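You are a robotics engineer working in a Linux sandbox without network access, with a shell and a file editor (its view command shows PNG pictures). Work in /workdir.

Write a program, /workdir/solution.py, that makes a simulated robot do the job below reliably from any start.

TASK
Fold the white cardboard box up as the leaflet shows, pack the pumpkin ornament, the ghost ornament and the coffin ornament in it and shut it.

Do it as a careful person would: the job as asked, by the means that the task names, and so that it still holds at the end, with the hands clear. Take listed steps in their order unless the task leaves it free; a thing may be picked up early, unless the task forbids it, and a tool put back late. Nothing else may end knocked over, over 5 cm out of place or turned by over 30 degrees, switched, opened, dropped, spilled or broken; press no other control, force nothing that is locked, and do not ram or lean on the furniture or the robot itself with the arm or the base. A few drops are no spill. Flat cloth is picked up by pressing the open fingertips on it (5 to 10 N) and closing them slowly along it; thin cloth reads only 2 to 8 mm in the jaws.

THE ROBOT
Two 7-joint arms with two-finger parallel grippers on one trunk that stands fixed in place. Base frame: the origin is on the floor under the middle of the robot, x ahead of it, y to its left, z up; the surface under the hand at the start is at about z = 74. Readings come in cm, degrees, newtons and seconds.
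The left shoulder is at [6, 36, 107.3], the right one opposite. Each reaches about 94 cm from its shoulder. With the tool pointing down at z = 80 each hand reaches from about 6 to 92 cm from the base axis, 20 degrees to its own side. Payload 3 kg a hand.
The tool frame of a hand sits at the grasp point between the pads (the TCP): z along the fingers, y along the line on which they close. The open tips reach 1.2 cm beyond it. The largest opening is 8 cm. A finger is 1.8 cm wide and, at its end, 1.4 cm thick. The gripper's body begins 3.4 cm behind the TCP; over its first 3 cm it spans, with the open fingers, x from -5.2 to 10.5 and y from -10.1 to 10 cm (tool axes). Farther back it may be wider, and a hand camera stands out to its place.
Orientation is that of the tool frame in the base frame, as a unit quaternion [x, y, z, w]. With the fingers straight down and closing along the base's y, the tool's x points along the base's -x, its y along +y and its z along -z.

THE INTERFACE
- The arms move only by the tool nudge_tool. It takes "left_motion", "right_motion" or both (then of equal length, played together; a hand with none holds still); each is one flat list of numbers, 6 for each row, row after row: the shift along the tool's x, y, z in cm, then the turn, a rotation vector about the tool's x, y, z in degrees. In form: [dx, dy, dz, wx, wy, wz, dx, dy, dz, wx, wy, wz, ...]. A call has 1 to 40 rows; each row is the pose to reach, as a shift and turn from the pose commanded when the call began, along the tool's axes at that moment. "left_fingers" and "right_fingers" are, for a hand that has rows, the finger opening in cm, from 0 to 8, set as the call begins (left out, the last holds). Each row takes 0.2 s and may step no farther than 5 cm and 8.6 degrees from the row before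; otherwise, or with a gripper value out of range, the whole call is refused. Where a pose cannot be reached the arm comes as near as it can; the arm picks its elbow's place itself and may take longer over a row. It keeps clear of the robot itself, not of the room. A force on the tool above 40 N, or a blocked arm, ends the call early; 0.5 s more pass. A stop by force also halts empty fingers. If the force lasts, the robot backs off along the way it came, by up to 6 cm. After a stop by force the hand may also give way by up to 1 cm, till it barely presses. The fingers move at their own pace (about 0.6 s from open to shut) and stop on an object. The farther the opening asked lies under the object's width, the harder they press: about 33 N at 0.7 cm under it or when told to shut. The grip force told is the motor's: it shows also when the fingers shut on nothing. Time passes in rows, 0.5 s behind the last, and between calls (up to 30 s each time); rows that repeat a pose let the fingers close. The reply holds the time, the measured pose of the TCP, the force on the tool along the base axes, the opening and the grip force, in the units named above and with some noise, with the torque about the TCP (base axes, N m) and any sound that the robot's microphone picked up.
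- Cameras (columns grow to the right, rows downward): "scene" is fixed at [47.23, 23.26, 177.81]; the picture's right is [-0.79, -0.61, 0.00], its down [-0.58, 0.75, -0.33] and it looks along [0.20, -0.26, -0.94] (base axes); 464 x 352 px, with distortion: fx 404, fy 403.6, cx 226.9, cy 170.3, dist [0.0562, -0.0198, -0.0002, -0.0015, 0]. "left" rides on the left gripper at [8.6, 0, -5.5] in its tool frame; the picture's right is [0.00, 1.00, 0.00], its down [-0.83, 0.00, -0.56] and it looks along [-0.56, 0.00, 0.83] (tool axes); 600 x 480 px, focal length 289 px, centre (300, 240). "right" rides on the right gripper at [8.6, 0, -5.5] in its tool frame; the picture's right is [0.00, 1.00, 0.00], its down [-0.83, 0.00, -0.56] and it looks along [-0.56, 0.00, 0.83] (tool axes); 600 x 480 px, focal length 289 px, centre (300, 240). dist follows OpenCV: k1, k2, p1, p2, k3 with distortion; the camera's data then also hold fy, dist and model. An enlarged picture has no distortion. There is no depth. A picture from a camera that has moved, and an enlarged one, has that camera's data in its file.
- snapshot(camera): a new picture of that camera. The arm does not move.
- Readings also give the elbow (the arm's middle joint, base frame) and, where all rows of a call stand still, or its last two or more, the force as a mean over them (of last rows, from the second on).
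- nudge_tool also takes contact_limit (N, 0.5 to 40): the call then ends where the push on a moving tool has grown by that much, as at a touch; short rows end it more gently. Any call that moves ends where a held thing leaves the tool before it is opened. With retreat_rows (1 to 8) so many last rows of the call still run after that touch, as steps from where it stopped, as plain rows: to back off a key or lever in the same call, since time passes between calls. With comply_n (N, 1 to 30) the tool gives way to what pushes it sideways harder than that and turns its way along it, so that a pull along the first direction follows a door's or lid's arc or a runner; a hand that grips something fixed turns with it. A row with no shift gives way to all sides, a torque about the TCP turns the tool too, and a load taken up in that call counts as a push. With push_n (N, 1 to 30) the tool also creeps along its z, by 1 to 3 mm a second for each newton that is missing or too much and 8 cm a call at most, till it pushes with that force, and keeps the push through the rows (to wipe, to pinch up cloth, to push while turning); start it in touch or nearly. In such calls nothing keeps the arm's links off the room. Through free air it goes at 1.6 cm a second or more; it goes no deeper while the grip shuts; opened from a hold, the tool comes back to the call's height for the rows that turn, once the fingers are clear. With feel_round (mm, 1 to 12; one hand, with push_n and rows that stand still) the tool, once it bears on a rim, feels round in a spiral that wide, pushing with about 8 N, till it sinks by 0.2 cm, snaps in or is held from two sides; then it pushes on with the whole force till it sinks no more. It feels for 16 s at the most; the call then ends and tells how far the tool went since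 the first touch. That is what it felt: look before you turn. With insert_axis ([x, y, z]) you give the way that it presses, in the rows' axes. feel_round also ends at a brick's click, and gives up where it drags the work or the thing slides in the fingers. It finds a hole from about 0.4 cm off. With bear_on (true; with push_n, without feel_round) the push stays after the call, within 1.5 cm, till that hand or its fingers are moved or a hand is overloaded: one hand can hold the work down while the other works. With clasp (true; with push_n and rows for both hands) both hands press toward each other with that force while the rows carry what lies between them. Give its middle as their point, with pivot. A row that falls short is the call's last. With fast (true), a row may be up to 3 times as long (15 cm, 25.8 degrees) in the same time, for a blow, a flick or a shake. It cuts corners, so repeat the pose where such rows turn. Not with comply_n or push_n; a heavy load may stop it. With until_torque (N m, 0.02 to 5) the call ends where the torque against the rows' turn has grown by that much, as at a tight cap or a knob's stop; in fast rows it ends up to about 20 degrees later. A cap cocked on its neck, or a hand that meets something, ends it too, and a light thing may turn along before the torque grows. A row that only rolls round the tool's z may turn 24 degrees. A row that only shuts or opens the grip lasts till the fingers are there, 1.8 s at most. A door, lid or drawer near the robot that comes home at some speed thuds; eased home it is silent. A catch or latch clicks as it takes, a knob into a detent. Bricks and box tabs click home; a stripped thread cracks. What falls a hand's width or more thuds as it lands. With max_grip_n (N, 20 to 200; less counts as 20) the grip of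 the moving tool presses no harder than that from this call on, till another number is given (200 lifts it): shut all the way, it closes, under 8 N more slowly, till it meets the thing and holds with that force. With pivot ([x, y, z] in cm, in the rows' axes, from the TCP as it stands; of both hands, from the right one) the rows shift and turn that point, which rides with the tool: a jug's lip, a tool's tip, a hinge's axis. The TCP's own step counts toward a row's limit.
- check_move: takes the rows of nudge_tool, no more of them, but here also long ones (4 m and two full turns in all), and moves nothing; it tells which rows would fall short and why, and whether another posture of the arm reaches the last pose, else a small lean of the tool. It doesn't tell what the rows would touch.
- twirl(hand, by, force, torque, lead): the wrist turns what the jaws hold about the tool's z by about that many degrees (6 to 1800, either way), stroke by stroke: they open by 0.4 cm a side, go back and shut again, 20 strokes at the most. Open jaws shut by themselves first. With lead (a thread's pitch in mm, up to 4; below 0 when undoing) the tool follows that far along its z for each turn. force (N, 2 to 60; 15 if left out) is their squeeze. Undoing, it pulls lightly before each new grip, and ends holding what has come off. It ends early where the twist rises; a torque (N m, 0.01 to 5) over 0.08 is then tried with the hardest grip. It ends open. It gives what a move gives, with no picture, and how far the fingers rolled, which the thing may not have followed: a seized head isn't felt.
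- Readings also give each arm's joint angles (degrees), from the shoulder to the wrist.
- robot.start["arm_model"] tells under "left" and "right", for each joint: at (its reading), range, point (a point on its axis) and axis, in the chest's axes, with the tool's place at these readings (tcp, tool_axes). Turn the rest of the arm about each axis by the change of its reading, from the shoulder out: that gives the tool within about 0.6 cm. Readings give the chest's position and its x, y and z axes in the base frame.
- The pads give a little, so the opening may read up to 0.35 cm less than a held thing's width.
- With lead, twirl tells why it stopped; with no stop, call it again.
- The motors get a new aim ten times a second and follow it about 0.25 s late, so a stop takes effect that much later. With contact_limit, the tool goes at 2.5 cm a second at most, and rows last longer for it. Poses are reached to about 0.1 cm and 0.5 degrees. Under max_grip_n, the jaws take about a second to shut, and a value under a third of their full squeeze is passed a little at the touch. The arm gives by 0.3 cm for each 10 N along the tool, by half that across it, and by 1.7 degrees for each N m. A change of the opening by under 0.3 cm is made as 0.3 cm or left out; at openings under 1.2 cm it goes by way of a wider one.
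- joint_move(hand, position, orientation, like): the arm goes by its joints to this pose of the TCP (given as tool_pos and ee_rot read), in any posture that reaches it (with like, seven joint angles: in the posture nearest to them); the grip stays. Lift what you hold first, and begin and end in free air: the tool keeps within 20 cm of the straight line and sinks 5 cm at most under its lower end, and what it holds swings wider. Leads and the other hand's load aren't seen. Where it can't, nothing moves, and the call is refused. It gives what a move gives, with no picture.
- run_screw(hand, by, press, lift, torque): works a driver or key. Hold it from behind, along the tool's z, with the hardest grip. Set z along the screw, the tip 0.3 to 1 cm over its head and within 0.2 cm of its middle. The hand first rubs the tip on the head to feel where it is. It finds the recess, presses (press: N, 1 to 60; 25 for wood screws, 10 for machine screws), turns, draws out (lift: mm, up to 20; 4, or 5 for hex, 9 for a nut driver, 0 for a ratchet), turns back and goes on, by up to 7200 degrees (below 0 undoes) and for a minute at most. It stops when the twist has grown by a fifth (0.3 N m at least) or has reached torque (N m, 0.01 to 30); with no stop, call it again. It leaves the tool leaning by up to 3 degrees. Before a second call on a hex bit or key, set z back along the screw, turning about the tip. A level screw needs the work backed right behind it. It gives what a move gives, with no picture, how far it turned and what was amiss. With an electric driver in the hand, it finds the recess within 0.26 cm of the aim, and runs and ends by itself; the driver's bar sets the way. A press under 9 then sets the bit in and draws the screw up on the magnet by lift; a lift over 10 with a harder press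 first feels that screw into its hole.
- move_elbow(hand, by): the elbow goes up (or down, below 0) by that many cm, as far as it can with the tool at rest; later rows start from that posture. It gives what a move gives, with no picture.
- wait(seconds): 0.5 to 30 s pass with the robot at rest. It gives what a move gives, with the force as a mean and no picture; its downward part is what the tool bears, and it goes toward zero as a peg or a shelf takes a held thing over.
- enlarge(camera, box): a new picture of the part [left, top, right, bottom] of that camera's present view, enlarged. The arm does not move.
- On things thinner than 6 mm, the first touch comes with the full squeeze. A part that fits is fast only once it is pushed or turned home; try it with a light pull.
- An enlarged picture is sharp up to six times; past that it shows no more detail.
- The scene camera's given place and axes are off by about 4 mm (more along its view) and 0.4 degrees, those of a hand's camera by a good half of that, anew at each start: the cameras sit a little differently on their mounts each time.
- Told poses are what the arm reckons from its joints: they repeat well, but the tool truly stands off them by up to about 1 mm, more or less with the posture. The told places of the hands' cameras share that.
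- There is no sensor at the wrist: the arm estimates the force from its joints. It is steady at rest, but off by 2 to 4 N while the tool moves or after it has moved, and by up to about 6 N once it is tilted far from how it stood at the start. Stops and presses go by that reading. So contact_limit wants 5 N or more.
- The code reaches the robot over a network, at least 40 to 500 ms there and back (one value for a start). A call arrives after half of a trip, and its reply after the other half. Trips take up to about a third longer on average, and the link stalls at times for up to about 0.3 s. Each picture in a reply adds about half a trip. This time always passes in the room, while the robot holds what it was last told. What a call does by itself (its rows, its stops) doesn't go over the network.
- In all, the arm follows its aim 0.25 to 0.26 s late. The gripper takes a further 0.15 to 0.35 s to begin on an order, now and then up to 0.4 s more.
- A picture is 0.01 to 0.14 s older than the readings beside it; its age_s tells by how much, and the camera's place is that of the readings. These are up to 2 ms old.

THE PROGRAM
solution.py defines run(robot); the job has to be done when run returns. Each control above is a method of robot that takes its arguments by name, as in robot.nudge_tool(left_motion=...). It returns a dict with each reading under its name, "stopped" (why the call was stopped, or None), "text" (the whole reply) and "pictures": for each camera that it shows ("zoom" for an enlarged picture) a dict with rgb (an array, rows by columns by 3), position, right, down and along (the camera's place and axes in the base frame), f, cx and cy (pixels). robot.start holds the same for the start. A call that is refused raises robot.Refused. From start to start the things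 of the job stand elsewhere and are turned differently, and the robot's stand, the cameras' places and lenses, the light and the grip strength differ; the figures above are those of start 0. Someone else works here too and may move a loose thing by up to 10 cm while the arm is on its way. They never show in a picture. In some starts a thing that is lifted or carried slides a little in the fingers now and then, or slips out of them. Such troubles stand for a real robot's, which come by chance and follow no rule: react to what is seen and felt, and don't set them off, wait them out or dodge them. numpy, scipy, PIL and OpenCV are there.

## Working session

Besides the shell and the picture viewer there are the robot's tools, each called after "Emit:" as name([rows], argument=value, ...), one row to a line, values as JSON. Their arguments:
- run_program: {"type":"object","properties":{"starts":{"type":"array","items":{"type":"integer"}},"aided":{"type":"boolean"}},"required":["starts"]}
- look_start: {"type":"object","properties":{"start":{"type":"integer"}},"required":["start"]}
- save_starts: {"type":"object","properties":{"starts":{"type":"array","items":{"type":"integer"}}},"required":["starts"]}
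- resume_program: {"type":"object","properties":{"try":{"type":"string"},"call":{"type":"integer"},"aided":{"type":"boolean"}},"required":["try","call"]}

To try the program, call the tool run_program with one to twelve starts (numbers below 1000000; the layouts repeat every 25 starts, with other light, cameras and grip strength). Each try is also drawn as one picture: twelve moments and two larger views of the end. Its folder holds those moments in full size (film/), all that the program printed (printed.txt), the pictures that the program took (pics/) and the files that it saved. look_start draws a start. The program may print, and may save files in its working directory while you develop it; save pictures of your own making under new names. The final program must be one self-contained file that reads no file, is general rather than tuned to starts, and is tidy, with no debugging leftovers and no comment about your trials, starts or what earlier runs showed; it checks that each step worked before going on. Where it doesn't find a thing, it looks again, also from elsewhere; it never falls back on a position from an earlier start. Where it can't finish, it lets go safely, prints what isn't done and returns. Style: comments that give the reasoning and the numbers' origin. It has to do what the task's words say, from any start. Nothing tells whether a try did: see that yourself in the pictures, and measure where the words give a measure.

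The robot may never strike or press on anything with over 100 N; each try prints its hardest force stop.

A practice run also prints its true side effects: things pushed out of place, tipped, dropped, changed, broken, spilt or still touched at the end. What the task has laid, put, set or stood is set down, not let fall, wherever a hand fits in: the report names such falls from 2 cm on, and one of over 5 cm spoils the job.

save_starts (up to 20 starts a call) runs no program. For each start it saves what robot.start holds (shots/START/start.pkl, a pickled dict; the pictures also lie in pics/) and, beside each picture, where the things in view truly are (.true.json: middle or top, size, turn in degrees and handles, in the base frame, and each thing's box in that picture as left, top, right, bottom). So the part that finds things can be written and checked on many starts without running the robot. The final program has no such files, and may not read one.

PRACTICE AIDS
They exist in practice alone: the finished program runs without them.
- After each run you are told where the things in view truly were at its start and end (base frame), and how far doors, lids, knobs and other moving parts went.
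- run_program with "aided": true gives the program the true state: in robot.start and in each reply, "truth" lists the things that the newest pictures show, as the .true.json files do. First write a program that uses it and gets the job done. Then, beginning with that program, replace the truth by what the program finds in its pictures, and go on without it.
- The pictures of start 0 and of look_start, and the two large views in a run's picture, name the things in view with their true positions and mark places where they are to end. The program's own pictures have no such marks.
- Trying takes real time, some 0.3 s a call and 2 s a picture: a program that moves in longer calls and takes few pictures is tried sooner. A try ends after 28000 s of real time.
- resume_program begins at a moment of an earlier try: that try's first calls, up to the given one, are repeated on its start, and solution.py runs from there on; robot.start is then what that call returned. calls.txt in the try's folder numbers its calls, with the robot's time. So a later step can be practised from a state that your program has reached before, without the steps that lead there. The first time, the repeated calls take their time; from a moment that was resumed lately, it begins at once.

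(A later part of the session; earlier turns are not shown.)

```bash
cd /workdir && cat src/b_vision.py && cat vis.py t1.py
```

```text
# --------------------------------------------------------------------- vision

FINGER_ROW = 310  # a hand's own fingers fill its camera's picture from this row down


class Picture:
    """A picture with its camera. blockers are (centre, radius) balls around the other arm."""

    def __init__(self, camera, data, mount=np.zeros(6), blockers=()):
        self.camera, self.data, self.mount, self.blockers = camera, data, mount, blockers
        self.rgb = np.asarray(data["rgb"], np.float32)
        # Card is far brighter than the mat in red and than the wood in blue.
        white = cv2.GaussianBlur((self.rgb[..., 0] + 2 * self.rgb[..., 2]) / 3, (0, 0), 0.7)
        self.white = white / np.percentile(white, 97)

    def place(self, mount=None):
        """The camera's position and axes, put right by the error of its mount."""
        mount = self.mount if mount is None else mount
        axes = np.column_stack([self.data[key] for key in ("right", "down", "along")])
        position = np.asarray(self.data["position"]) + axes @ mount[:3]
        return position, axes @ Rotation.from_rotvec(mount[3:], degrees=True).as_matrix()

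    def project(self, points, mount=None):
        position, axes = self.place(mount)
        local = (np.asarray(points) - position) @ axes
        depth = np.maximum(local[..., 2], 0.1)
        x, y = local[..., 0] / depth, local[..., 1] / depth
        if self.data.get("dist") is not None:
            k1, k2, p1, p2, k3 = self.data["dist"]
            r2 = np.minimum(x * x + y * y, 1.0)
            gain = 1 + k1 * r2 + k2 * r2 ** 2 + k3 * r2 ** 3
            x, y = (x * gain + 2 * p1 * x * y + p2 * (r2 + 2 * x * x),
                    y * gain + p1 * (r2 + 2 * y * y) + 2 * p2 * x * y)
        f = self.data["f"]
        # Pixel centres lie at half-integers in the camera's data and at integers in the array.
        return np.stack([self.data["cx"] + f * x, self.data["cy"] + self.data.get("fy", f) * y], -1) - 0.5

    def shows(self, points):
        """Which points are inside the picture and not behind a hand or an arm."""
        pixels = self.project(points)
        rows, columns = self.white.shape
        limit = [columns - 4, rows - 4 if self.camera == "scene" else FINGER_ROW]
        seen = ((pixels > 3) & (pixels < limit)).all(axis=-1)
        eye = self.place()[0]
        rays = points - eye
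        for centre, radius in self.blockers:
            share = np.clip(rays @ (centre - eye) / (rays * rays).sum(-1), 0, 1)
            seen &= np.linalg.norm(eye + rays * share[..., None] - centre, axis=-1) > radius
        return seen


class Plan:
    """A picture redrawn as seen from straight above; rows run along x and columns along y."""

    def __init__(self, picture, xs, ys, height, scale):
        self.corner, self.scale = np.array([xs[0], ys[0]]), scale
        self.x, self.y = np.meshgrid(np.arange(*xs, 1 / scale), np.arange(*ys, 1 / scale), indexing="ij")
        points = np.dstack([self.x, self.y, np.full_like(self.x, height)])
        self.rgb = cv2.remap(picture.rgb, picture.project(points).astype(np.float32), None, cv2.INTER_LINEAR)
        self.seen = picture.shows(points)

    def mat(self):
        """The cutting mat is the only thing around that is clearly more green than red and blue."""
        red, green, blue = cv2.split(cv2.GaussianBlur(self.rgb, (0, 0), 0.7))
        return self.seen & (green > 1.2 * red) & (green > 1.05 * blue)


def shadow(box, eye, corner, scale, shape):
    """Mask of the table that the box hides from the eye."""
    mask = np.zeros(shape, np.uint8)
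    for points in box.corners().values():
        flat = points + (points - eye) * ((points[:, 2:] - TABLE) / (eye[2] - points[:, 2:]))
        cv2.fillConvexPoly(mask, np.int32((flat[:, 1::-1] - corner[::-1]) * scale * 16), 1, shift=4)
    return mask


def search_box(picture, angles):
    """Rough pose of the box in a scene picture: where its outline is brightest against its surround."""
    scale, half = 2, 38  # px per cm, and cm from the base's middle that hold the whole blank
    plan = Plan(picture, (20, 115), (-50, 70), TABLE, scale)
    blue = plan.rgb[..., 2] / np.median(plan.rgb[..., 2][plan.mat()])
    blue = np.minimum(blue, 2).astype(np.float32)
    middle = np.array([68.0, 12.0])  # the middle of the mat will do for the walls' parallax
    best = (-np.inf,)
    for yaw in range(0, 360, 3):
        inside = shadow(Box(*middle, yaw, angles), picture.place()[0], middle - half, scale,
                        (2 * half * scale + 1,) * 2)
        ring = cv2.dilate(inside, np.ones((7, 7), np.uint8)) - inside
        score = cv2.filter2D(blue, -1, np.float32(inside / inside.sum() - ring / ring.sum()))
        cell = np.unravel_index(score.argmax(), score.shape)
        best = max(best, (score[cell], plan.x[cell], plan.y[cell], yaw))
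    return Box(*best[1:], angles)


def free_strip(picture, box):
    """The y range in which the mat is bare, or under the box, all across the working depth."""
    scale = 4
    plan = Plan(picture, (54, 76), (-50, 60), TABLE, scale)
    under = shadow(box, picture.place()[0], plan.corner, scale, plan.x.shape)
    free = plan.mat() | (cv2.dilate(under, np.ones((7, 7), np.uint8)) > 0) | ~plan.seen
    # Crumbs and the mat's grid lines are under 1 cm across.
    free = ~ndimage.binary_opening(~free, np.ones((scale, scale)))
    labels, _ = ndimage.label(free.all(axis=0))
    ys = plan.y[0][labels == np.bincount(labels[labels > 0]).argmax()]
    return ys[0], ys[-1]


def rim_samples():
    """Points every half cm round each panel, with the outward direction and whether the edge is cut."""
    names, points, outward = [], [], []
    for name, (*_, outline) in PANELS.items():
        for a, b in zip(outline, np.roll(outline, -1, axis=0)):
            count = int(np.linalg.norm(b - a) / 0.5)
            for share in np.linspace(0, 1, count + 1)[1:-1]:
                names.append(name)
                points.append([*(a + (b - a) * share), 0])
                outward.append(np.cross(unit([*(b - a), 0]), UP))
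    points, outward = np.array(points), np.array(outward)
    joined = [within(panel[3], points + 0.05 * outward) for panel in PANELS.values()]
    return np.array(names), points, outward, ~np.any(joined, axis=0)


RIM_NAME, RIM_POINT, RIM_OUTWARD, RIM_CUT = rim_samples()
RIM_PANEL = np.array([list(PANELS).index(name) for name in RIM_NAME])


def placed(frames, panel, points):
    """Points of the flat blank, each on the panel with that index, in the base frame."""
    matrices, offsets = (np.array(part) for part in zip(*(frames[name] for name in PANELS)))
    return np.einsum("nij,nj->ni", matrices[panel], points) + offsets[panel]


def first_hit(frames, eye, points):
    """How far beyond each point its ray from the eye first meets card; negative if before it."""
    nearest = np.full(len(points), np.inf)
    for name, (matrix, offset) in frames.items():
        start, rays = (eye - offset) @ matrix, (points - eye) @ matrix
        for face in (0, CARD):
            share = (face - start[2]) / np.where(np.abs(rays[:, 2]) < 1e-6, 1e-6, rays[:, 2])
            hit = (share > 0) & within(PANELS[name][3], start + rays * share[:, None])
            nearest = np.where(hit, np.minimum(nearest, share), nearest)
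    return (nearest - 1) * np.linalg.norm(points - eye, axis=1)


class Edges:
    """The places in a picture at which a white face of the box should give way to something darker.

    That is so at each cut edge, whose flutes are dark, and at a crease with the table behind it.
    """

    def __init__(self, box, picture, only=None):
        frames, eye = box.frames(), picture.place()[0]
        pick = np.isin(RIM_NAME, only or list(PANELS))
        panel, local, outward = RIM_PANEL[pick], RIM_POINT[pick].copy(), RIM_OUTWARD[pick]
        rim = placed(frames, panel, local)
        facing = ((placed(frames, panel, local + UP) - rim) * (eye - rim)).sum(1)
        local[:, 2] = CARD * (facing > 0)
        rim, along, inner, outer = (placed(frames, panel, local + shift) for shift in (
            0, 0.1 * np.cross(UP, outward), -0.6 * outward, 0.55 * outward))
        pixels = picture.project(rim)
        tangent = picture.project(along) - pixels
        tangent /= np.linalg.norm(tangent, axis=1, keepdims=True) + 1e-9
        normal = tangent[:, ::-1] * [1, -1]
        width = ((pixels - picture.project(inner)) * normal).sum(1)
        normal *= np.sign(width)[:, None]
        beyond = first_hit(frames, eye, outer)
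        use = (picture.shows(rim) & (np.abs(width) > 0.8)       # not seen edge-on
               & (first_hit(frames, eye, rim) > -0.3) & (first_hit(frames, eye, inner) > -0.3)
               & np.where(RIM_CUT[pick], beyond > 0.5, np.isinf(beyond)))  # no slit to a neighbour
        self.picture, self.panel, self.local = picture, panel[use], local[use]
        self.pixels, self.normal, self.tangent = pixels[use], normal[use], tangent[use]

    def drops(self, offsets):
        """The fall in whiteness per px at these offsets along each normal."""
        def profile(shift):
            # Three lines side by side even out the pattern of the flutes.
            spots = (self.pixels[:, None, None] + self.normal[:, None, None] * (offsets + shift)[:, None, None]
                     + self.tangent[:, None, None] * np.array([-1.5, 0, 1.5])[:, None])
            return ndimage.map_coordinates(self.picture.white, [spots[..., 1], spots[..., 0]],
                                           order=1, mode="nearest").mean(-1)
        return profile(-0.5) - profile(0.5)

    def find(self, reach):
        """Look for each edge within reach px; sets found (px) and weight (0 where there is none)."""
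        offsets = np.arange(-reach, reach + 0.1, 0.25)
        drops = np.maximum(self.drops(offsets), 0)
        peak = (drops * (1 - 0.4 * np.abs(offsets) / reach)).argmax(axis=1)
        near = drops ** 2 * (np.abs(offsets - offsets[peak, None]) < 1.3) + 1e-12
        self.found = self.pixels + self.normal * (near @ offsets / near.sum(1))[:, None]
        # Card against the mat falls by about 0.2 a px, grain and print by under 0.02.
        self.weight = np.clip((drops[np.arange(len(peak)), peak] - 0.02) / 0.06, 0, 1)

    def misses(self, frames, mount):
        pixels = self.picture.project(placed(frames, self.panel, self.local), mount)
        return ((self.found - pixels) * self.normal).sum(1)


def fit_box(box, pictures, creases=(), calibrate=False, reach=0.9):
    """Fit the box's pose and those creases to the edges, which are first sought within reach cm.

    With calibrate, the errors of the cameras' mounts are fitted too and left in the pictures.
    Gives the box and the share of its edges that were found in place, 0 if they don't fix the pose.
    """
    cameras = sorted({picture.camera for picture in pictures}) if calibrate else []
    # Pose, swelling of bright areas by blur (px), creases, mounts: first guess and how far it may be off.
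    guess = np.array([box.x, box.y, box.yaw, 0] + [box.angles.get(name, 0) for name in creases]
                     + [0] * 6 * len(cameras), float)
    spread = np.array([5, 5, 10, 0.3] + [5] * len(creases) + [0.25] * 6 * len(cameras))

    def unpack(values):
        mounts = dict(zip(cameras, values[4 + len(creases):].reshape(-1, 6)))
        return box.moved(*values[:3]).folded(dict(zip(creases, values[4:]))), mounts

    def misses(values):
        trial, mounts = unpack(values)
        frames = trial.frames()
        return np.concatenate([edges.misses(frames, mounts.get(edges.picture.camera))
                               for edges in views]) - values[3]

    values = guess.copy()
    for stage in (1, 0.5, 0.25, 0):
        trial, mounts = unpack(values)
        views, widest = [], 0
        for picture in pictures:
            picture.mount = mounts.get(picture.camera, picture.mount)
            views.append(Edges(trial, picture))
            distance = np.linalg.norm(picture.place()[0] - box.origin)
            pixels = max(2.5, stage * reach * picture.data["f"] / distance)
            views[-1].find(pixels)
            widest = max(widest, pixels)
        weight = np.concatenate([edges.weight for edges in views])
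        if weight.sum() < 20:
            return box, 0.0
        for scale in (widest / 2, widest / 5):  # px; misses beyond this count less and less
            trust = np.sqrt(weight / (1 + (misses(values) / scale) ** 2) ** 2)
            result = least_squares(lambda x: np.r_[trust * misses(x), (x - guess) / spread], values,
                                   method="lm", max_nfev=8 * len(values))
            values = result.x
    trial, mounts = unpack(values)
    for picture in pictures:
        picture.mount = mounts.get(picture.camera, picture.mount)
    doubt = np.sqrt(np.diag(np.linalg.inv(result.jac.T @ result.jac)))
    share = np.mean((weight > 0.15) & (np.abs(misses(values)) < 1.5))
    return trial, share if doubt[:2].max() < 0.15 else 0.0


import json,pickle,glob,time,numpy as np
exec(open('/workdir/src/a_model.py').read()+open('/workdir/src/b_vision.py').read())
from PIL import Image
np.set_printoptions(precision=2,suppress=True,linewidth=160)
def load(f,mount=np.zeros(6),blockers=()):
    d=json.load(open(f[:-4]+'.json')); d['rgb']=np.array(Image.open(f).convert('RGB'))
    return Picture(f[:-4].split('_')[-1],d,mount,blockers)
def truth0(s):
    T={}
    for f in glob.glob(f'/workdir/shots/{s}/**/*.true.json',recursive=True):
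        d=json.load(open(f)); d=d['things'] if isinstance(d,dict) else d
        for t in d: T[t['name']]=t
    return T
def overlay(box,pic,z=1,only=None):
    e=Edges(box,pic,only); e.find(2.5); m=e.misses(box.frames(),None)
    im=cv2.resize(np.uint8(pic.rgb),None,fx=z,fy=z,interpolation=cv2.INTER_CUBIC)
    for p,w,k in zip(e.pixels,e.weight,m): cv2.circle(im,tuple(np.int32(((p+.5)*z-.5)*16)),16,(0,0,255) if w>.15 and abs(k)<1.5 else (255,0,0),-1,shift=4)
    return im
def sheet(ims,cols,f='/workdir/v/a.png',scale=1):
    H=max(i.shape[0] for i in ims); W=max(i.shape[1] for i in ims); n=-(-len(ims)//cols); o=np.zeros((H*n,W*cols,3),np.uint8)
    for k,i in enumerate(ims): o[k//cols*H:k//cols*H+i.shape[0],k%cols*W:k%cols*W+i.shape[1]]=i
    if scale!=1: o=cv2.resize(o,None,fx=scale,fy=scale,interpolation=cv2.INTER_AREA)
    cv2.imwrite(f,o[...,::-1])
from vis import *
for s in range(25):
    t0=time.time(); b=truth0(s)['white cardboard box']; tr=np.array([*b['centre'][:2],b['yaw']])
    E=lambda x: np.array([x.x-tr[0],x.y-tr[1],wrapped(x.yaw-tr[2])])
    sc=load(f'shots/{s}/pics/000_scene.png'); c=search_box(sc,{}); f,q=fit_box(c,[sc],reach=1.5); st=free_strip(sc,f)
    o=f'{s} coarse{E(c)} fit{E(f)} {q:.2f} strip{np.array(st)}'
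    ps=[load(f'shots/{s}/pics/000_{h}.png') for h in HANDS]; g,q=fit_box(f,ps,calibrate=True,reach=1.5)
    print(o,f'hands{E(g)} {q:.2f} {time.time()-t0:.1f}s')
```

```bash
cd /workdir && cat lib0.py lib1.py
```

```text
import numpy as np, json, pickle, time
from scipy.spatial.transform import Rotation as Ro
np.set_printoptions(precision=2,suppress=True,linewidth=160)
def unit(v):
    v=np.asarray(v,float); return v/np.linalg.norm(v)
def rot(axis,deg): return Ro.from_rotvec(unit(axis)*deg,degrees=True).as_matrix()
def frame(z,x):
    z=unit(z); x=np.asarray(x,float); x=unit(x-z*(x@z)); return np.column_stack([x,np.cross(z,x),z])
DOWN=frame([0,0,-1],[-1,0,0])
HANDS=('left','right')
class Rig:
    strict=True
    def __init__(s,robot):
        s.robot=robot; s.r=robot.start; s.cmd={}; s.n=N0
        for h in HANDS: s.cmd[h]=(np.array(CMD[h][0]),np.array(CMD[h][1])) if CMD else s.pose(h)
    def keep(s):
        with open('cmds.jsonl','a') as f: f.write(json.dumps({'t':s.r['t'],**{h:[s.cmd[h][0].tolist(),s.cmd[h][1].tolist()] for h in HANDS}})+'\n')
    def wait(s,t): s.r=s.robot.wait(seconds=t); s.n+=1; s.keep()
    def exact(s,h):
        p,R=s.cmd[h]; s.r=s.robot.joint_move(hand=h,position=list(map(float,p)),orientation=list(map(float,Ro.from_matrix(R).as_quat())),like=s.r[h+'_joint angles']); s.n+=1; s.keep()
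    def pose(s,h): return np.array(s.r[h+'_tool_pos'],float),Ro.from_quat(s.r[h+'_ee_rot']).as_matrix()
    def force(s,h): return np.array(s.r[h+'_force'])
    def dense(s,start,way,step,turn):
        out=[];p0,R0=start
        for p,R in way:
            p=np.asarray(p,float); rv=Ro.from_matrix(R0.T@R).as_rotvec(degrees=True)
            n=max(1,int(np.ceil(max(np.linalg.norm(p-p0)/step,np.linalg.norm(rv)/turn)-1e-6)))
            for i in range(1,n+1): out.append((p0+(p-p0)*i/n,R0@Ro.from_rotvec(rv*i/n,degrees=True).as_matrix()))
            p0,R0=p,R
        return out
    def go(s,left=None,right=None,step=3.5,turn=8,lf=None,rf=None,hold=0,**kw):
        ways={h:w for h,w in zip(HANDS,(left,right)) if w is not None}
        fing={'left':lf,'right':rf}
        for h in HANDS:
            if fing[h] is not None and h not in ways: ways[h]=[s.cmd[h]]
        rows={h:s.dense(s.cmd[h],w,step,turn) for h,w in ways.items()}
        n=max(map(len,rows.values()))+hold
        for h in rows: rows[h]+=[rows[h][-1]]*(n-len(rows[h]))
        for a in range(0,n,40):
            args=dict(kw)
            for h in rows:
                p0,R0=s.cmd[h]; flat=[]
                for p,R in rows[h][a:a+40]:
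                    flat+=list(R0.T@(p-p0))+list(Ro.from_matrix(R0.T@R).as_rotvec(degrees=True))
                args[h+'_motion']=[round(float(v),4) for v in flat]
                if fing[h] is not None and a==0: args[h+'_fingers']=fing[h]
            s.r=s.robot.nudge_tool(**args); s.n+=1
            if s.r['stopped']:
                print('STOP',s.r['stopped'][:60])
                if s.strict: s.show(); raise SystemError('stop')
                for h in HANDS: s.cmd[h]=s.pose(h)
                s.keep(); return False
            for h in rows: s.cmd[h]=rows[h][a:a+40][-1]
            s.keep()
            short=[l for l in s.r['text'].split('\n') if 'out of reach' in l]
            if short:
                print('SHORT',short)
                if s.strict: s.show(); raise SystemError('short')
                for h in rows:
                    if any(l.startswith(h) for l in short): s.cmd[h]=s.pose(h)
                return False
        return True
    def sync(s,h): s.cmd[h]=s.pose(h)
    def one(s,h,way,f=None,**kw):
        return s.go(**{h:way,h[0]+'f':f},**kw)
    def snap(s,cam):
        s.n+=1; r=s.robot.snapshot(camera=cam); s.truth=r.get('truth'); return r['pictures'][cam]
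    def zoom(s,cam,box):
        s.n+=1; r=s.robot.enlarge(camera=cam,box=[int(v) for v in box]); s.truth=r.get('truth'); return r['pictures']['zoom']
    def show(s,tag=''):
        t=f'[{s.n}] {tag} t={s.r["t"]}'
        for h in HANDS:
            p,R=s.pose(h); c,C=s.cmd[h]
            t+=f' | {h[0]} p{p} e{p-c} {np.degrees(Ro.from_matrix(R.T@C).magnitude()):.1f}d F{s.force(h)} w{s.r[h+"_grip_width"]}'
        print(t)
def project(pic,P):
    d=np.asarray(P,float)-pic['position']; z=d@pic['along']; x=d@pic['right']/z; y=d@pic['down']/z
    if 'dist' in pic and pic['dist'] is not None:
        k1,k2,p1,p2,k3=pic['dist']; r2=x*x+y*y; g=1+k1*r2+k2*r2**2+k3*r2**3
        x,y=x*g+2*p1*x*y+p2*(r2+2*x*x),y*g+p1*(r2+2*y*y)+2*p2*x*y
    return np.stack([pic['cx']+pic['f']*x,pic['cy']+pic.get('fy',pic['f'])*y],-1)
def loadpic(f):
    from PIL import Image
    d=json.load(open(f[:-4]+'.json'))
    for k in ('position','right','down','along'): d[k]=np.array(d[k])
    d['rgb']=np.array(Image.open(f).convert('RGB')); return d
SH={'right back ear':'rbe','left back ear':'lbe','right front ear':'rfe','left front ear':'lfe','right side':'RS','left side':'LS','right lid wing':'rw','left lid wing':'lw','lid flap':'flap','back wall':'BW','front wall':'FW','lid':'lid','wall top':'top','inner wall':'IW'}
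def things(r):
    t=r.get('truth') or []
    if isinstance(t,dict): t=t.get('things',[])
    return {x['name'].replace('white cardboard box ','').replace('white cardboard box','box'):x for x in t}
LAST={}
def tr(r):
    T=things(r); b=T.get('box'); out=[]
    if b and LAST.get('box')!=(b['centre'],b['yaw'],b['tilt']):
        LAST['box']=(b['centre'],b['yaw'],b['tilt']); out.append(f"box{b['centre']}y{b['yaw']:.0f}t{b['tilt']}".replace(' ',''))
    for k,v in SH.items():
        if k in T and abs(T[k]['now']-LAST.get(k,0))>.9: LAST[k]=T[k]['now']; out.append(f"{v}={T[k]['now']:.0f}")
    return ' '.join(out)
def boxframe(r):
    T=things(r); b=T['box']; a=np.radians(b['yaw'])
    return np.array([b['centre'][0],b['centre'][1],74.0]),rot([0,0,1],b['yaw'])
import builtins
def print(*a):
    with open('log.txt','a') as f: builtins.print(*a,file=f)
def tippts(w):
    return np.array([[x,s*(w/2+y),1.18] for x in (-.9,.9) for s in (-1,1) for y in (0,1.38)])
UP=np.array([0,0,1.]); T=.28
def sind(a): return np.sin(np.radians(a))
def cosd(a): return np.cos(np.radians(a))
def steps(a,b,d): return np.linspace(a,b,max(1,int(np.ceil(abs(b-a)/d)))+1)[1:]
def post(lean,toward,cam=1):
    t=unit(toward); return frame(-t*sind(lean)-UP*cosd(lean),cam*(-t*cosd(lean)+UP*sind(lean)))
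def low(R,p,w=0):
    """tool pose whose lowest fingertip edge is centred on p"""
    pts=tippts(w)@R.T; k=pts[:,2]<pts[:,2].min()+.02
    return np.asarray(p,float)-pts[k].mean(0),R
class Box:
    """u across the box (away from the robot), v toward the lid"""
    def __init__(s,O,yaw):
        s.O=np.array([O[0],O[1],74.]); s.yaw=yaw; s.v=np.array([-sind(yaw),cosd(yaw),0]); s.u=np.cross(s.v,UP)
        s.m=1 if s.u[0]>0 else -1; s.u=s.u*s.m
        s.F,s.B=('right','left') if s.m>0 else ('left','right')
    def at(s,u,v,z): return s.O+s.u*u+s.v*v+UP*z
def truebox(r):
    Th=things(r); b=Th['box']; yaw=b['yaw']
    for k in ('left side','right side'):
        if k in Th and 'axis' in Th[k]:
            pass
    return Box(b['centre'],yaw)
SKEW=.015
PARK={'left':(np.array([45,45,104.]),DOWN),'right':(np.array([45,-30,104.]),DOWN)}
class Job(Rig):
    def S(s,t,h=None):
        print(f'[{s.n}] {t} t{s.r["t"]:.0f}',*([f'F{np.round(s.force(h),1)} e{np.round(s.pose(h)[0]-s.cmd[h][0],1)}'] if h else []),tr(s.r))
    def resync(s,h):
        s.one(h,[s.cmd[h]],hold=1); s.cmd[h]=(s.pose(h)[0],s.cmd[h][1])
    def travel(s,h,pose,f=None,z=90):
        p,R=s.cmd[h]; q,Q=pose; way=[]
        if p[2]<z: way.append((np.array([p[0],p[1],z]),R))
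        if q[2]<z: way.append((np.array([q[0],q[1],z]),Q))
        if R[:2,0]@Q[:2,0]<0 and max(R[0,0],Q[0,0])>-.5:   # swing the camera round by the robot's side
            way.insert(int(p[2]<z),(np.array([*(p+q)[:2]/2,max(z,(p[2]+q[2])/2)]),DOWN))
        if f is not None and p[2]<z: s.one(h,way[:1]); way=way[1:]
        s.one(h,way+[pose],f=f)
    def bear(s,h,pose,force,gap=1.2,w=0,near=False):
        p,R=pose; out=unit((p-[6,36 if h=='left' else -36,0])*[1,1,0])
        if not near: s.travel(h,(p+UP*gap,R),f=w)
        s.one(h,[(p+UP*min(gap,.4),R)],step=.4,hold=2); F0=s.force(h)[2] if gap else 0
        d=.25; F=0
        for i in range(5):
            s.one(h,[(p-UP*d-out*SKEW*min(force,F+(d-d0)*28 if i else 5),R)],step=.2,hold=3); F=s.force(h)[2]-F0; d0=d
            if F>force-3: break
            d+=min(.7,(force-F)/33)
        s.S(f'bear d{d:.2f} F{F:.0f} off{np.round(s.pose(h)[0]-p,2)}',h)
    def press(s,h,R,p,force=28,w=0): s.bear(h,low(R,p,w),force,w=w)
    def palm(s,h,box,v,force=20,lean=25,near=False):
        R=post(lean,box.v*np.sign(v),-1); s.bear(h,(box.at(0,v,5.04)-R@[2.0,0,-3.4],R),force,gap=1.5,near=near)
    def release(s,h):
        p,R=s.cmd[h]; s.one(h,[(s.pose(h)[0]+UP*.2,R),(s.pose(h)[0]+UP*1.5,R)],step=.4)
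    def lift(s,h,R,H,d,L,end=45,lag=.33,bite=.45,pull=.15,z0=None):
        """friction lift of a flat panel: H on the mat under the hinge, d outward, L panel length"""
        H=np.array(H,float); pts=tippts(0)@R.T; b=(pts@-d).max()-low(R,np.zeros(3))[0]@d
        P=lambda x,z: low(R,H+d*(x+b)+UP*z)
        s.travel(h,P(L+1,1.),f=0)
        s.one(h,[P(L+1,-.2 if z0 is None else z0)],step=.25,hold=1)
        H[2]+=s.pose(h)[0][2]-P(0,0)[0][2]
        for i in range(3):
            s.one(h,[P(L+.6,0)][i:]+[P(L-bite,0)],step=.22,hold=1)
            got=(s.pose(h)[0]-s.cmd[h][0])@d
            if got>lag-.05: break
            bite+=min(.45,(lag-got)*1.6)
        s.S(f'pushed z{H[2]:.2f} bite{bite:.2f} lag{got:.2f}',h)
        r=lambda a:L-bite-pull*min(1,a/(15 if L<6 else end))
        s.one(h,[P(r(a)*cosd(a),(L-.3)*sind(a)) for a in steps(0,end,14/L)],hold=1); s.S('lifted',h)
        s.one(h,[P(L+2,L*sind(end))],step=.6); s.S('off',h)
        return P
    def overbend(s,h,P,L,goal,hold,start=10):
        r=L-1.1
        def Q(a):
            if a<=90: return P(L*cosd(a)+.14*sind(a),max(.3,L*sind(a)-.95))
            return P(r*cosd(a)+.14*sind(a),.14+r*sind(a)-.14*cosd(a))
        s.one(h,[P(L+1,max(.3,L*sind(start)-.95)),Q(start)],step=1)
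        s.one(h,[Q(a) for a in steps(start,goal,5)],hold=2); s.S('bent',h)
        s.wait(hold); s.S('held',h)
        s.one(h,[Q(a) for a in steps(goal,70,9)]+[P(L*cosd(70)+.5,r+3)],hold=1); s.S('rest',h)
    def ear(s,h,box,su,sv,goal=158,hold=3,log=0):
        R=post(30,box.v*sv); pts=tippts(0)@R.T+low(R,np.zeros(3))[0]; mid=pts.mean(0)*[1,1,0]
        def Q(a,z=2.6):
            t=box.v*sv*cosd(a)-box.u*su*sind(a); n=box.u*su*cosd(a)+box.v*sv*sind(a)
            return low(R,box.at(su*7.95,sv*7.88,z)+t*4.2+n*(.14+((pts-mid)@-n).max())-mid)
        s.travel(h,Q(-15,7),f=0,z=84); s.one(h,[Q(-15)],step=1.5)
        cuts=[-15,15,30,60,90,120,goal] if log else [-15,goal]
        for a0,a1 in zip(cuts,cuts[1:]):
            s.one(h,[Q(a) for a in steps(a0,a1,8)],hold=1); s.S(f'ear {a1}',h)
        s.wait(hold)
        s.one(h,[Q(a) for a in steps(goal,70,14)]+[Q(70,7)],hold=1); s.S('ear rest',h)
    def side(s,box,sg):
        R=post(30,-box.v)
        P=s.lift(box.F,R,box.at(sg*7.65,6.5,0),box.u*sg,4.9)
        s.overbend(box.F,P,4.9,151,7)
    def carry(s,h,box,sg,goal):
        R=post(0,-box.v); p=box.at(sg*7.65,5,3.7)
        s.travel(h,(p+UP*3.5,R),f=4); s.one(h,[(p,R)],step=1)
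        s.one(h,[(p,R)],f=0,hold=4); s.S('pinched',h); print(s.r[h+'_grip_width'],s.r[h+'_grasp_force'])
        Q=rot(UP,goal.yaw-box.yaw); q=goal.O+Q@(p-box.O)
        s.one(h,[(p+UP*.3,R),(q+UP*.3,Q@R),(q,Q@R)],step=1.2,turn=4,hold=1); s.S('carried',h)
        s.one(h,[s.cmd[h]],f=4,hold=3); s.one(h,[(q+UP*5,Q@R)]); s.S('let go',h)
```

```bash
cd /workdir && cat lib2.py lib3.py
```

```text
class Job(Job):
    def edge(s,h,R,H,d,L,lag,bite):
        H=np.array(H,float); pts=tippts(0)@R.T; b=(pts@-d).max()-low(R,np.zeros(3))[0]@d
        P=lambda x,z: low(R,H+d*(x+b)+UP*z)
        s.travel(h,P(L+1,1.),f=0)
        s.one(h,[P(L+1,-.2)],step=.25,hold=1)
        H[2]+=s.pose(h)[0][2]-P(0,0)[0][2]
        for i in range(3):
            s.one(h,[P(L+.6,0)][i:]+[P(L-bite,0)],step=.22,hold=1)
            got=(s.pose(h)[0]-s.cmd[h][0])@d
            if got>lag-.05: break
            bite+=min(.45,(lag-got)*1.6)
        s.S(f'pushed z{H[2]:.2f} bite{bite:.2f} lag{got:.2f}',h)
        return P,bite
    def jaw(s,box,x,z,tilt,w,back=0,u=0):
        R=frame(box.v*sind(tilt)-UP*cosd(tilt),-box.u)
        return box.at(u,x-8.15,z)-(box.v*cosd(tilt)+UP*sind(tilt))*(w/2+back)-R[:,2]*1.18,R
    def wall_up(s,box):
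        h=box.F; C=lambda x,z,t: s.jaw(box,x,z,t,0,1.38)
        s.station(box,h,C(0,0,-6)[1]); s.lift(h,C(0,0,-6)[1],box.at(0,-13.06,0),-box.v,5.39,lag=.27,bite=.42)
        def E(x,z,t=25):
            R=post(t,-box.v); return box.at(0,x-8.15,z)-R@[.9,0,1.18],R
        s.one(h,[E(-11.3,4,0),E(-11.3,1,0)],step=1.5); s.one(h,[E(-11.2,.25,0)],step=.3)
        for way in ([(-10.1,.35,3),(-9.9,1.2,12),(-9.3,2.4,22),(-8,3.4)],[(-6.3,4.3),(-4.6,4.8),(-3.2,5.7),(-1.6,6.35)],[(0,6.5),(.7,6.5)]):
            s.one(h,[E(*p) for p in way],step=.5,turn=4,hold=1); s.S('sweep',h)
        s.wait(3)
        s.one(h,[E(1.2,7.6),E(2.6,7.3),E(3.6,6.2)],step=.5,hold=6); s.S('over',h)
        s.one(h,[E(1,8),E(-3,9),E(-7,10)],step=1.2,hold=1); s.S('rest',h)
    def roll(s,box,u=-5):
        h=box.F; J=lambda *a: s.jaw(box,*a,u=u); w=4.6
        s.one(h,[J(-7.5,9,5,w),J(-6.5,7.4,5,w)],f=w)
        for way in ([(-2.3,7.4,15),(-.2,6.9,30),(1.6,6.6,36),(3.6,6.4,36)],[(3.1,6.2,36)],[(3.3,5.52,32)]):
            s.one(h,[J(*p,w) for p in way],step=.5,turn=3,hold=1); s.S(f'die {way[-1]}',h)
        for p in ((3.26,4.4,26,4.2),(3,3.6,20,3.6),(2.63,3,15,3),(2.8,1.3,3,3),(1.9,1.25,0,2.1)):
            s.do(h,J(*p),f=p[3],step=.35,turn=3,hold=2)
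        s.S('rolled',h); s.do(box.B,(s.pose(box.B)[0]+UP*1.5,s.cmd[box.B][1]),step=.4)
        s.do(h,J(1.7,1.25,0,2.1),f=0,step=.2,hold=6); s.S(f'shut w{s.r[h+"_grip_width"]}',h)
        s.do(h,s.cmd[h],f=0,hold=2,max_grip_n=20)
        s.do(h,J(1.7,-.3,0,2.1),step=.15,hold=2); s.S('pressed',h)
        s.do(h,s.cmd[h],f=1.6,hold=5,max_grip_n=200); s.S('opened',h)
        s.do(h,J(1.7,2.5,0,2.1),step=.5); s.S('seated',h)
    def do(s,h,pose,**kw):
        s.strict=False
        for i in range(3):
            ok=s.one(h,[pose],**kw); s.hear()
            if ok or 'held thing' not in (s.r['stopped'] or ''): break
        s.strict=True
        if not ok: raise SystemError('stop')
    def station(s,box,h,R=None,f=None):
        p,Q=s.cmd[h]; q=box.at(0,(-22 if h==box.F else max(24,(p-box.O)@box.v)),20)
        s.one(h,[(np.array([p[0],p[1],max(p[2],86)]),Q),(q,Q)])
        if R is not None: s.travel(h,(q,R),f=f)
    def hear(s):
        for l in s.r['text'].split('\n'):
            if l.startswith('heard'): print(l[:100])
    def square(s,box):
        R=post(0,-box.v,-1); p=box.at(0,-7.88,4.45+1.18)
        s.station(box,box.F,R); s.travel(box.F,(p+UP*2,R),f=8); s.release(box.B)
        s.one(box.F,[(p+UP*1.1,R)],step=.5); s.one(box.F,[(p+UP*.2,R)],step=.2,hold=1); s.S('ears down',box.F)
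        s.one(box.F,[(p,R)],f=6.2,hold=5); s.S('drawn',box.F)
        s.palm(box.B,box,6.5,force=24,lean=30,near=True)
        s.one(box.F,[(p+UP*3,R)],step=1); s.S('squared')
def touch(R,H,d,a,r):
    """closed fingertip against the outer face of a panel at angle a; its nearest corner at radius r"""
    t=d*cosd(a)+UP*sind(a); n=d*sind(a)-UP*cosd(a); pts=tippts(0)@R.T; k=pts@n
    w=np.exp(-(k-k.min())/.12); c=w@pts/w.sum(); c=c+n*(k.min()-c@n)
    return H+t*r+n*.14-c,R
class Job(Job):
    def shift(s,box,dv):
        h=box.F; s.do(h,s.cmd[h],f=0,hold=4); p,R=s.cmd[h]
        s.one(h,[(p+UP*.2,R),(p+UP*.2+box.v*dv,R),(p+box.v*dv,R)],step=1); s.do(h,s.cmd[h],f=3,hold=3); s.S('shifted')
    def flap(s,box,goal=163):
        h=box.B; R=frame(box.v*sind(6)-UP*cosd(6),-box.u); s.station(box,h,R)
        s.lift(h,R,box.at(-3.5,28.28,0),box.v,4.1); s.flap2(box,R,goal)
    def flap2(s,box,R,goal):
        h=box.B
        def E(x,z,t):
            R=post(t,box.v); return box.at(-3.5,28.28+x,z)-R@[.9,0,1.18],R
        s.one(h,[(s.cmd[h][0]+box.v*2+UP*2,R),E(7,4,0),E(5,1,0)],step=1.5); s.one(h,[E(4.8,.25,0)],step=.3)
        s.one(h,[E(3.9,.35,3),E(3.4,1.3,15),E(2.3,2.3,30)],step=.4,turn=4); s.S('flap',h)
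        R=post(42,box.v); Q=lambda a: touch(R,box.at(-3.5,28.28,.14),box.v,a,3.1)
        s.one(h,[Q(a) for a in steps(50,goal,5)],turn=4,hold=2); s.S('bent',h); s.wait(3)
        s.one(h,[Q(a) for a in steps(goal,50,9)]+[(Q(50)[0]+UP*4+box.v,R)],hold=1); s.S('rest',h)
    def wing(s,box,sg,goal=158,z0=None):
        R=post(22,box.v); P=s.lift(box.B,R,box.at(sg*7.29,23,0),box.u*sg,4.02,z0=z0)
        s.overbend(box.B,P,4.02,goal,5)
    def raise_lid(s,box,up=66):
        h=box.F; R=post(55,-box.v); s.station(box,h,R); s.bear(h,low(R,box.at(0,-7.88,5.1),5),16,w=5)
        h=box.B; R=post(46,box.v); p=box.at(-7.29,23.5,2.9); H=box.at(0,8.15,.14); ax=np.cross(box.v,UP)
        s.travel(h,(p+UP*5,R),f=2.4); s.one(h,[(p,R)],step=1); s.do(h,(p,R),f=0,hold=4); s.S('pinched',h)
        s.one(h,[(H+rot(ax,a)@(p-H),rot(ax,a)@R) for a in steps(0,up,4)],hold=10); s.S('raised',h)
        s.one(h,[(H+rot(ax,a)@(p-H),rot(ax,a)@R) for a in steps(up,31,6)],hold=1); s.do(h,s.cmd[h],f=2.4,hold=3)
        p,R=s.cmd[h]; s.one(h,[(p+UP*6,R)]); s.S('let go',h)
    def lidpose(s,box,bw,th,r,lean):
        return touch(post(lean,box.v,-1),box.at(0,8.15+4.91*cosd(bw),.14+4.91*sind(bw)),box.v,bw+th,r)
    def stroke(s,box,keys,tag):
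        way=[]
        for a,b in zip(keys,keys[1:]):
            a,b=np.array(a,float),np.array(b,float); n=int(max(abs(b[0]+b[1]-a[0]-a[1])/4,abs(b[2]-a[2])/.8,abs(b[3]-a[3])/4,1)+.99)
            way+=[s.lidpose(box,*(a+(b-a)*i/n)) for i in range(1,n+1)]
        s.one(box.B,way,hold=2); s.S(tag,box.B); s.hear()
    def grab_shift(s,box,goal):
        h=box.F; R=frame(-UP,-box.u); p=box.at(0,-7.83,3.9)
        s.station(box,h,R); s.travel(h,(p+UP*4,R),f=4); s.one(h,[(p,R)],step=1); s.do(h,(p,R),f=0,hold=4)
        q=goal.at(0,-7.83,3.9); s.one(h,[(p+UP*.2,R),(q+UP*.2,R),(q,R)],step=1); s.do(h,s.cmd[h],f=3,hold=3); s.S('shifted')
    def shut(s,box):
        h=box.B; p,R=s.lidpose(box,18,0,13.6,42); q=box.at(0,33,16); s.one(h,[(q,s.cmd[h][1])]); s.travel(h,(q,R),f=0)
        s.one(h,[(p+box.v*5,R),(p,R)],step=1.5)
        K=[(18,0,13.6,42),(45,3,13.6,42),(79,9,13,42),(90,20,12,40),(90,40,6,35),(90,50,3,30),(90,58,1.5,28)]
        s.stroke(box,K[:4],'up')
        for i in range(3,6): s.stroke(box,K[i:i+2],f'lid {K[i+1]}')
        R=post(28,box.v,-1); p=box.at(0,8.22,5.17)-R@[.55,0,1.18]
        s.bear(h,(p,R),20,near=True,gap=0)
    def tuck(s,box):
        h=box.F; s.release(h); p,R=s.cmd[h]; s.one(h,[(p-box.v*6+UP*1,R)]); s.S('F off')
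        def Q(th,ps,r=2.3,lean=45):
            ph=90+th; E=box.at(0,8.15+15.22*cosd(ph),5.05+15.22*sind(ph))
            return touch(post(lean,-box.v),E,box.v,ph+ps,r)
        p,R=Q(58,55); s.one(h,[(p-box.v*5+UP*2,R),(p-box.v*1+UP*1,R)],f=0,step=1.5)
        K=[(58,55),(64,80),(68,104),(73,104),(77.5,100)]
        for a,b in zip(K,K[1:]):
            s.one(h,[Q(*(np.array(a)+(np.array(b)-a)*t)) for t in steps(0,1,.15)],hold=2); s.S(f'tuck {b}',h)
        p,R=s.cmd[h]; s.one(h,[(p-box.v*2+UP*.5,R),(p-box.v*2+UP*4,R)],step=.5); s.S('in')
        R=post(35,-box.v); s.one(h,[low(R,box.at(0,-5.5,10))]); s.one(h,[low(R,box.at(0,-5.7,5.4))],step=.4,hold=2); s.S('down',h)
        s.one(h,[low(R,box.at(0,-5.7,4.6))],step=.2,hold=10); s.S('home',h); s.hear()
        s.release(box.B); s.S('B off'); s.release(h); s.S('F off')
        s.go(**{k:[(s.cmd[k][0]+UP*8,s.cmd[k][1])] for k in HANDS}); s.wait(10); s.S('end')
```

```bash
cd /workdir && for f in e25_ok e11 e16 e19 e23 e24 mk; do echo "#### $f"; cat $f.py; done; cat last.sh
```

```text
#### e25_ok
def run(robot):
    s=Job(robot); box=Box((63.1,20.0),180); s.S('start'); h=box.F
    e=lambda a: np.array([cosd(a),sind(a)]); H=np.array([8.45,5.05])
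    def Q(ph,ps=103):
        a=H+13.2*e(ph)+.14*e(ph-90); b=H+15.22*e(ph)+2*e(ph+ps)+.14*e(ph+ps-90); d=a-b
        return a[0]+8.15,a[1],np.degrees(np.arctan2(d[1],d[0])),np.hypot(*d)
    def A():
        t=things(s.r); return [round(t[k]['now'],1) if k in t else None for k in ('back wall','lid','lid flap')]
    w=Q(160)[3]; print(Q(152),Q(167))
    p,R=s.jaw(box,*Q(153)); s.one(h,[(p-box.v*9+UP*4,s.cmd[h][1])]); s.one(h,[(p-box.v*9+UP*4,R),(p-R[:,2]*3,R)],f=w)
    s.one(h,[(p,R)],step=.4,hold=1); s.S(f'die {A()}',h)
    for a,b in ((153,160),(160,164),(164,167)):
        s.one(h,[s.jaw(box,*Q(x)) for x in steps(a,b,1)],hold=1); s.S(f'tuck {b} {A()}',h)
    x,z,t,w=Q(167); s.do(h,s.jaw(box,x,z,t-8,5.5),f=5.5,step=.5,hold=2); s.S(f'open {A()}',h)
    s.one(h,[s.jaw(box,3.3,5.6,15,5.5)],step=.3,turn=2,hold=1); s.S(f'down {A()}',h)
    s.one(h,[s.jaw(box,3.3,4.5,15,5.5)],step=.2,hold=10); s.S(f'home {A()}',h); s.hear()
    s.release(box.B); s.S(f'B off {A()}'); s.release(h); s.S(f'F off {A()}')
    s.go(**{k:[(s.cmd[k][0]+UP*8,s.cmd[k][1])] for k in HANDS}); s.wait(10); s.S(f'end {A()}'); s.wait(30); s.S(f'end {A()}')
#### e11
def run(robot):
    g=Job(robot); box=truebox(g.r)
    g.press(box.B,post(45,box.v),box.at(0,11.8,T)); g.S('hold',box.B)
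    g.side(box,-1)
    g.release(box.B); g.travel(box.B,PARK[box.B])
    g.carry(box.F,truebox(g.r),-1,Box((62,21.5),180))
    g.travel(box.F,(np.array([62,35,98.]),g.cmd[box.F][1])); g.snap('left')
#### e16
def run(robot):
    g=Job(robot); box=truebox(g.r); g.S('start')
    g.release(box.B); g.travel(box.B,(box.at(0,22,16),post(30,box.v))); g.exact(box.B); g.S('x',box.B); g.exact(box.F); g.S('x',box.F)
    g.palm(box.F,box,-5.5)
    box=truebox(g.r)
    g.ear(box.B,box,1,1,goal=160); g.ear(box.B,box,-1,1,goal=160)
    g.release(box.F); g.travel(box.B,(box.at(0,22,16),g.cmd[box.B][1])); g.travel(box.F,(box.at(0,-22,16),post(30,-box.v)))
    g.palm(box.B,box,5.5)
    box=truebox(g.r)
    g.ear(box.F,box,1,-1,goal=160); g.ear(box.F,box,-1,-1,goal=160)
    g.travel(box.F,(box.at(0,-18,14),post(30,-box.v))); g.snap('left'); g.S('end')
#### e19
def run(robot):
    g=Job(robot); box=truebox(g.r); g.S('start')
    g.square(box); box=truebox(g.r); g.wall_up(box); g.roll(box)
    g.station(box,box.B,post(20,box.v)); g.exact(box.B)
    g.shift(box,-7); box=truebox(g.r); g.station(box,box.F,post(38,-box.v)); g.exact(box.F); g.snap('right'); g.S('end')
    g.press(box.F,post(38,-box.v),box.at(0,17.5,T)); box=truebox(g.r)
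    g.flap(box); g.wing(box,1); g.wing(box,-1)
    g.release(box.F)
#### e23
def run(robot):
    g=Job(robot); box=Box((62.15,28.4),180); g.S('start')
    g.flap2(box,g.cmd[box.B][1],112)
    g.travel=lambda h,pose,f=None,z=82: Job.travel(g,h,pose,f,z)
    g.one(box.B,[(box.at(9,33,9),post(30,box.v)),(box.at(12.5,23,8),post(22,box.v))])
    g.wing(box,1,goal=168)
    R=post(22,box.v); p=g.cmd[box.B][0]
    g.one(box.B,[(np.array([p[0],p[1],82]),R),(box.at(9,30,8),post(30,box.v)),(box.at(-12,30,8),post(30,box.v)),(box.at(-12.5,23,8),R)])
    g.wing(box,-1,goal=168,z0=0)
    del g.travel
    g.release(box.F); g.station(box,box.F); g.station(box,box.B,post(46,box.v)); g.exact(box.B); g.S('free')
    goal=Box((63,20),180); g.grab_shift(truebox(g.r),goal); box=truebox(g.r)
    g.raise_lid(box)
    g.shut(box)
    g.tuck(box)
#### e24
def run(robot):
    g=Job(robot); box=Box((62.15,28.4),180); g.S('start')
    g.travel=lambda h,pose,f=None,z=82: Job.travel(g,h,pose,f,z)
    R=post(22,box.v); p=g.cmd[box.B][0]
    g.one(box.B,[(np.array([p[0],p[1],82]),R),(box.at(9,30,8),post(30,box.v)),(box.at(-12,30,8),post(30,box.v)),(box.at(-12.5,23,8),R)])
    g.wing(box,-1,goal=168,z0=.09)
    del g.travel
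    g.release(box.F); g.station(box,box.F); g.station(box,box.B,post(46,box.v)); g.exact(box.B); g.S('free')
    goal=Box((63,20),180); g.grab_shift(truebox(g.r),goal); box=truebox(g.r)
    g.raise_lid(box)
    g.shut(box)
    g.tuck(box)
#### mk
import sys,json,glob,os
e=sys.argv[1]; CMD=None; N0=0
if len(sys.argv)>2:
    d=glob.glob(f'runs/{sys.argv[2]}*')[0]; N0=int(sys.argv[3])
    t=[float(l.split()[1]) for l in open(d+'/calls.txt') if l.split()[0]==str(N0)][0]
    if os.path.exists(d+'/cmds.jsonl'):
        L=[json.loads(l) for l in open(d+'/cmds.jsonl')]; L=[x for x in L if x['t']<t+.06]
        if L: CMD=L[-1]; print('cmd at',CMD['t'],'for',t)
    if not CMD: print('no cmd state')
open('solution.py','w').write(f'CMD={CMD}\nN0={N0}\n'+''.join(open(f).read() for f in ['lib0.py','lib1.py']+sorted(glob.glob('lib[2-9].py'))+[e+'.py']))
#!/bin/bash
cat $(ls -d /workdir/runs/* | tail -1)/log.txt | cut -c1-${1:-200}
```

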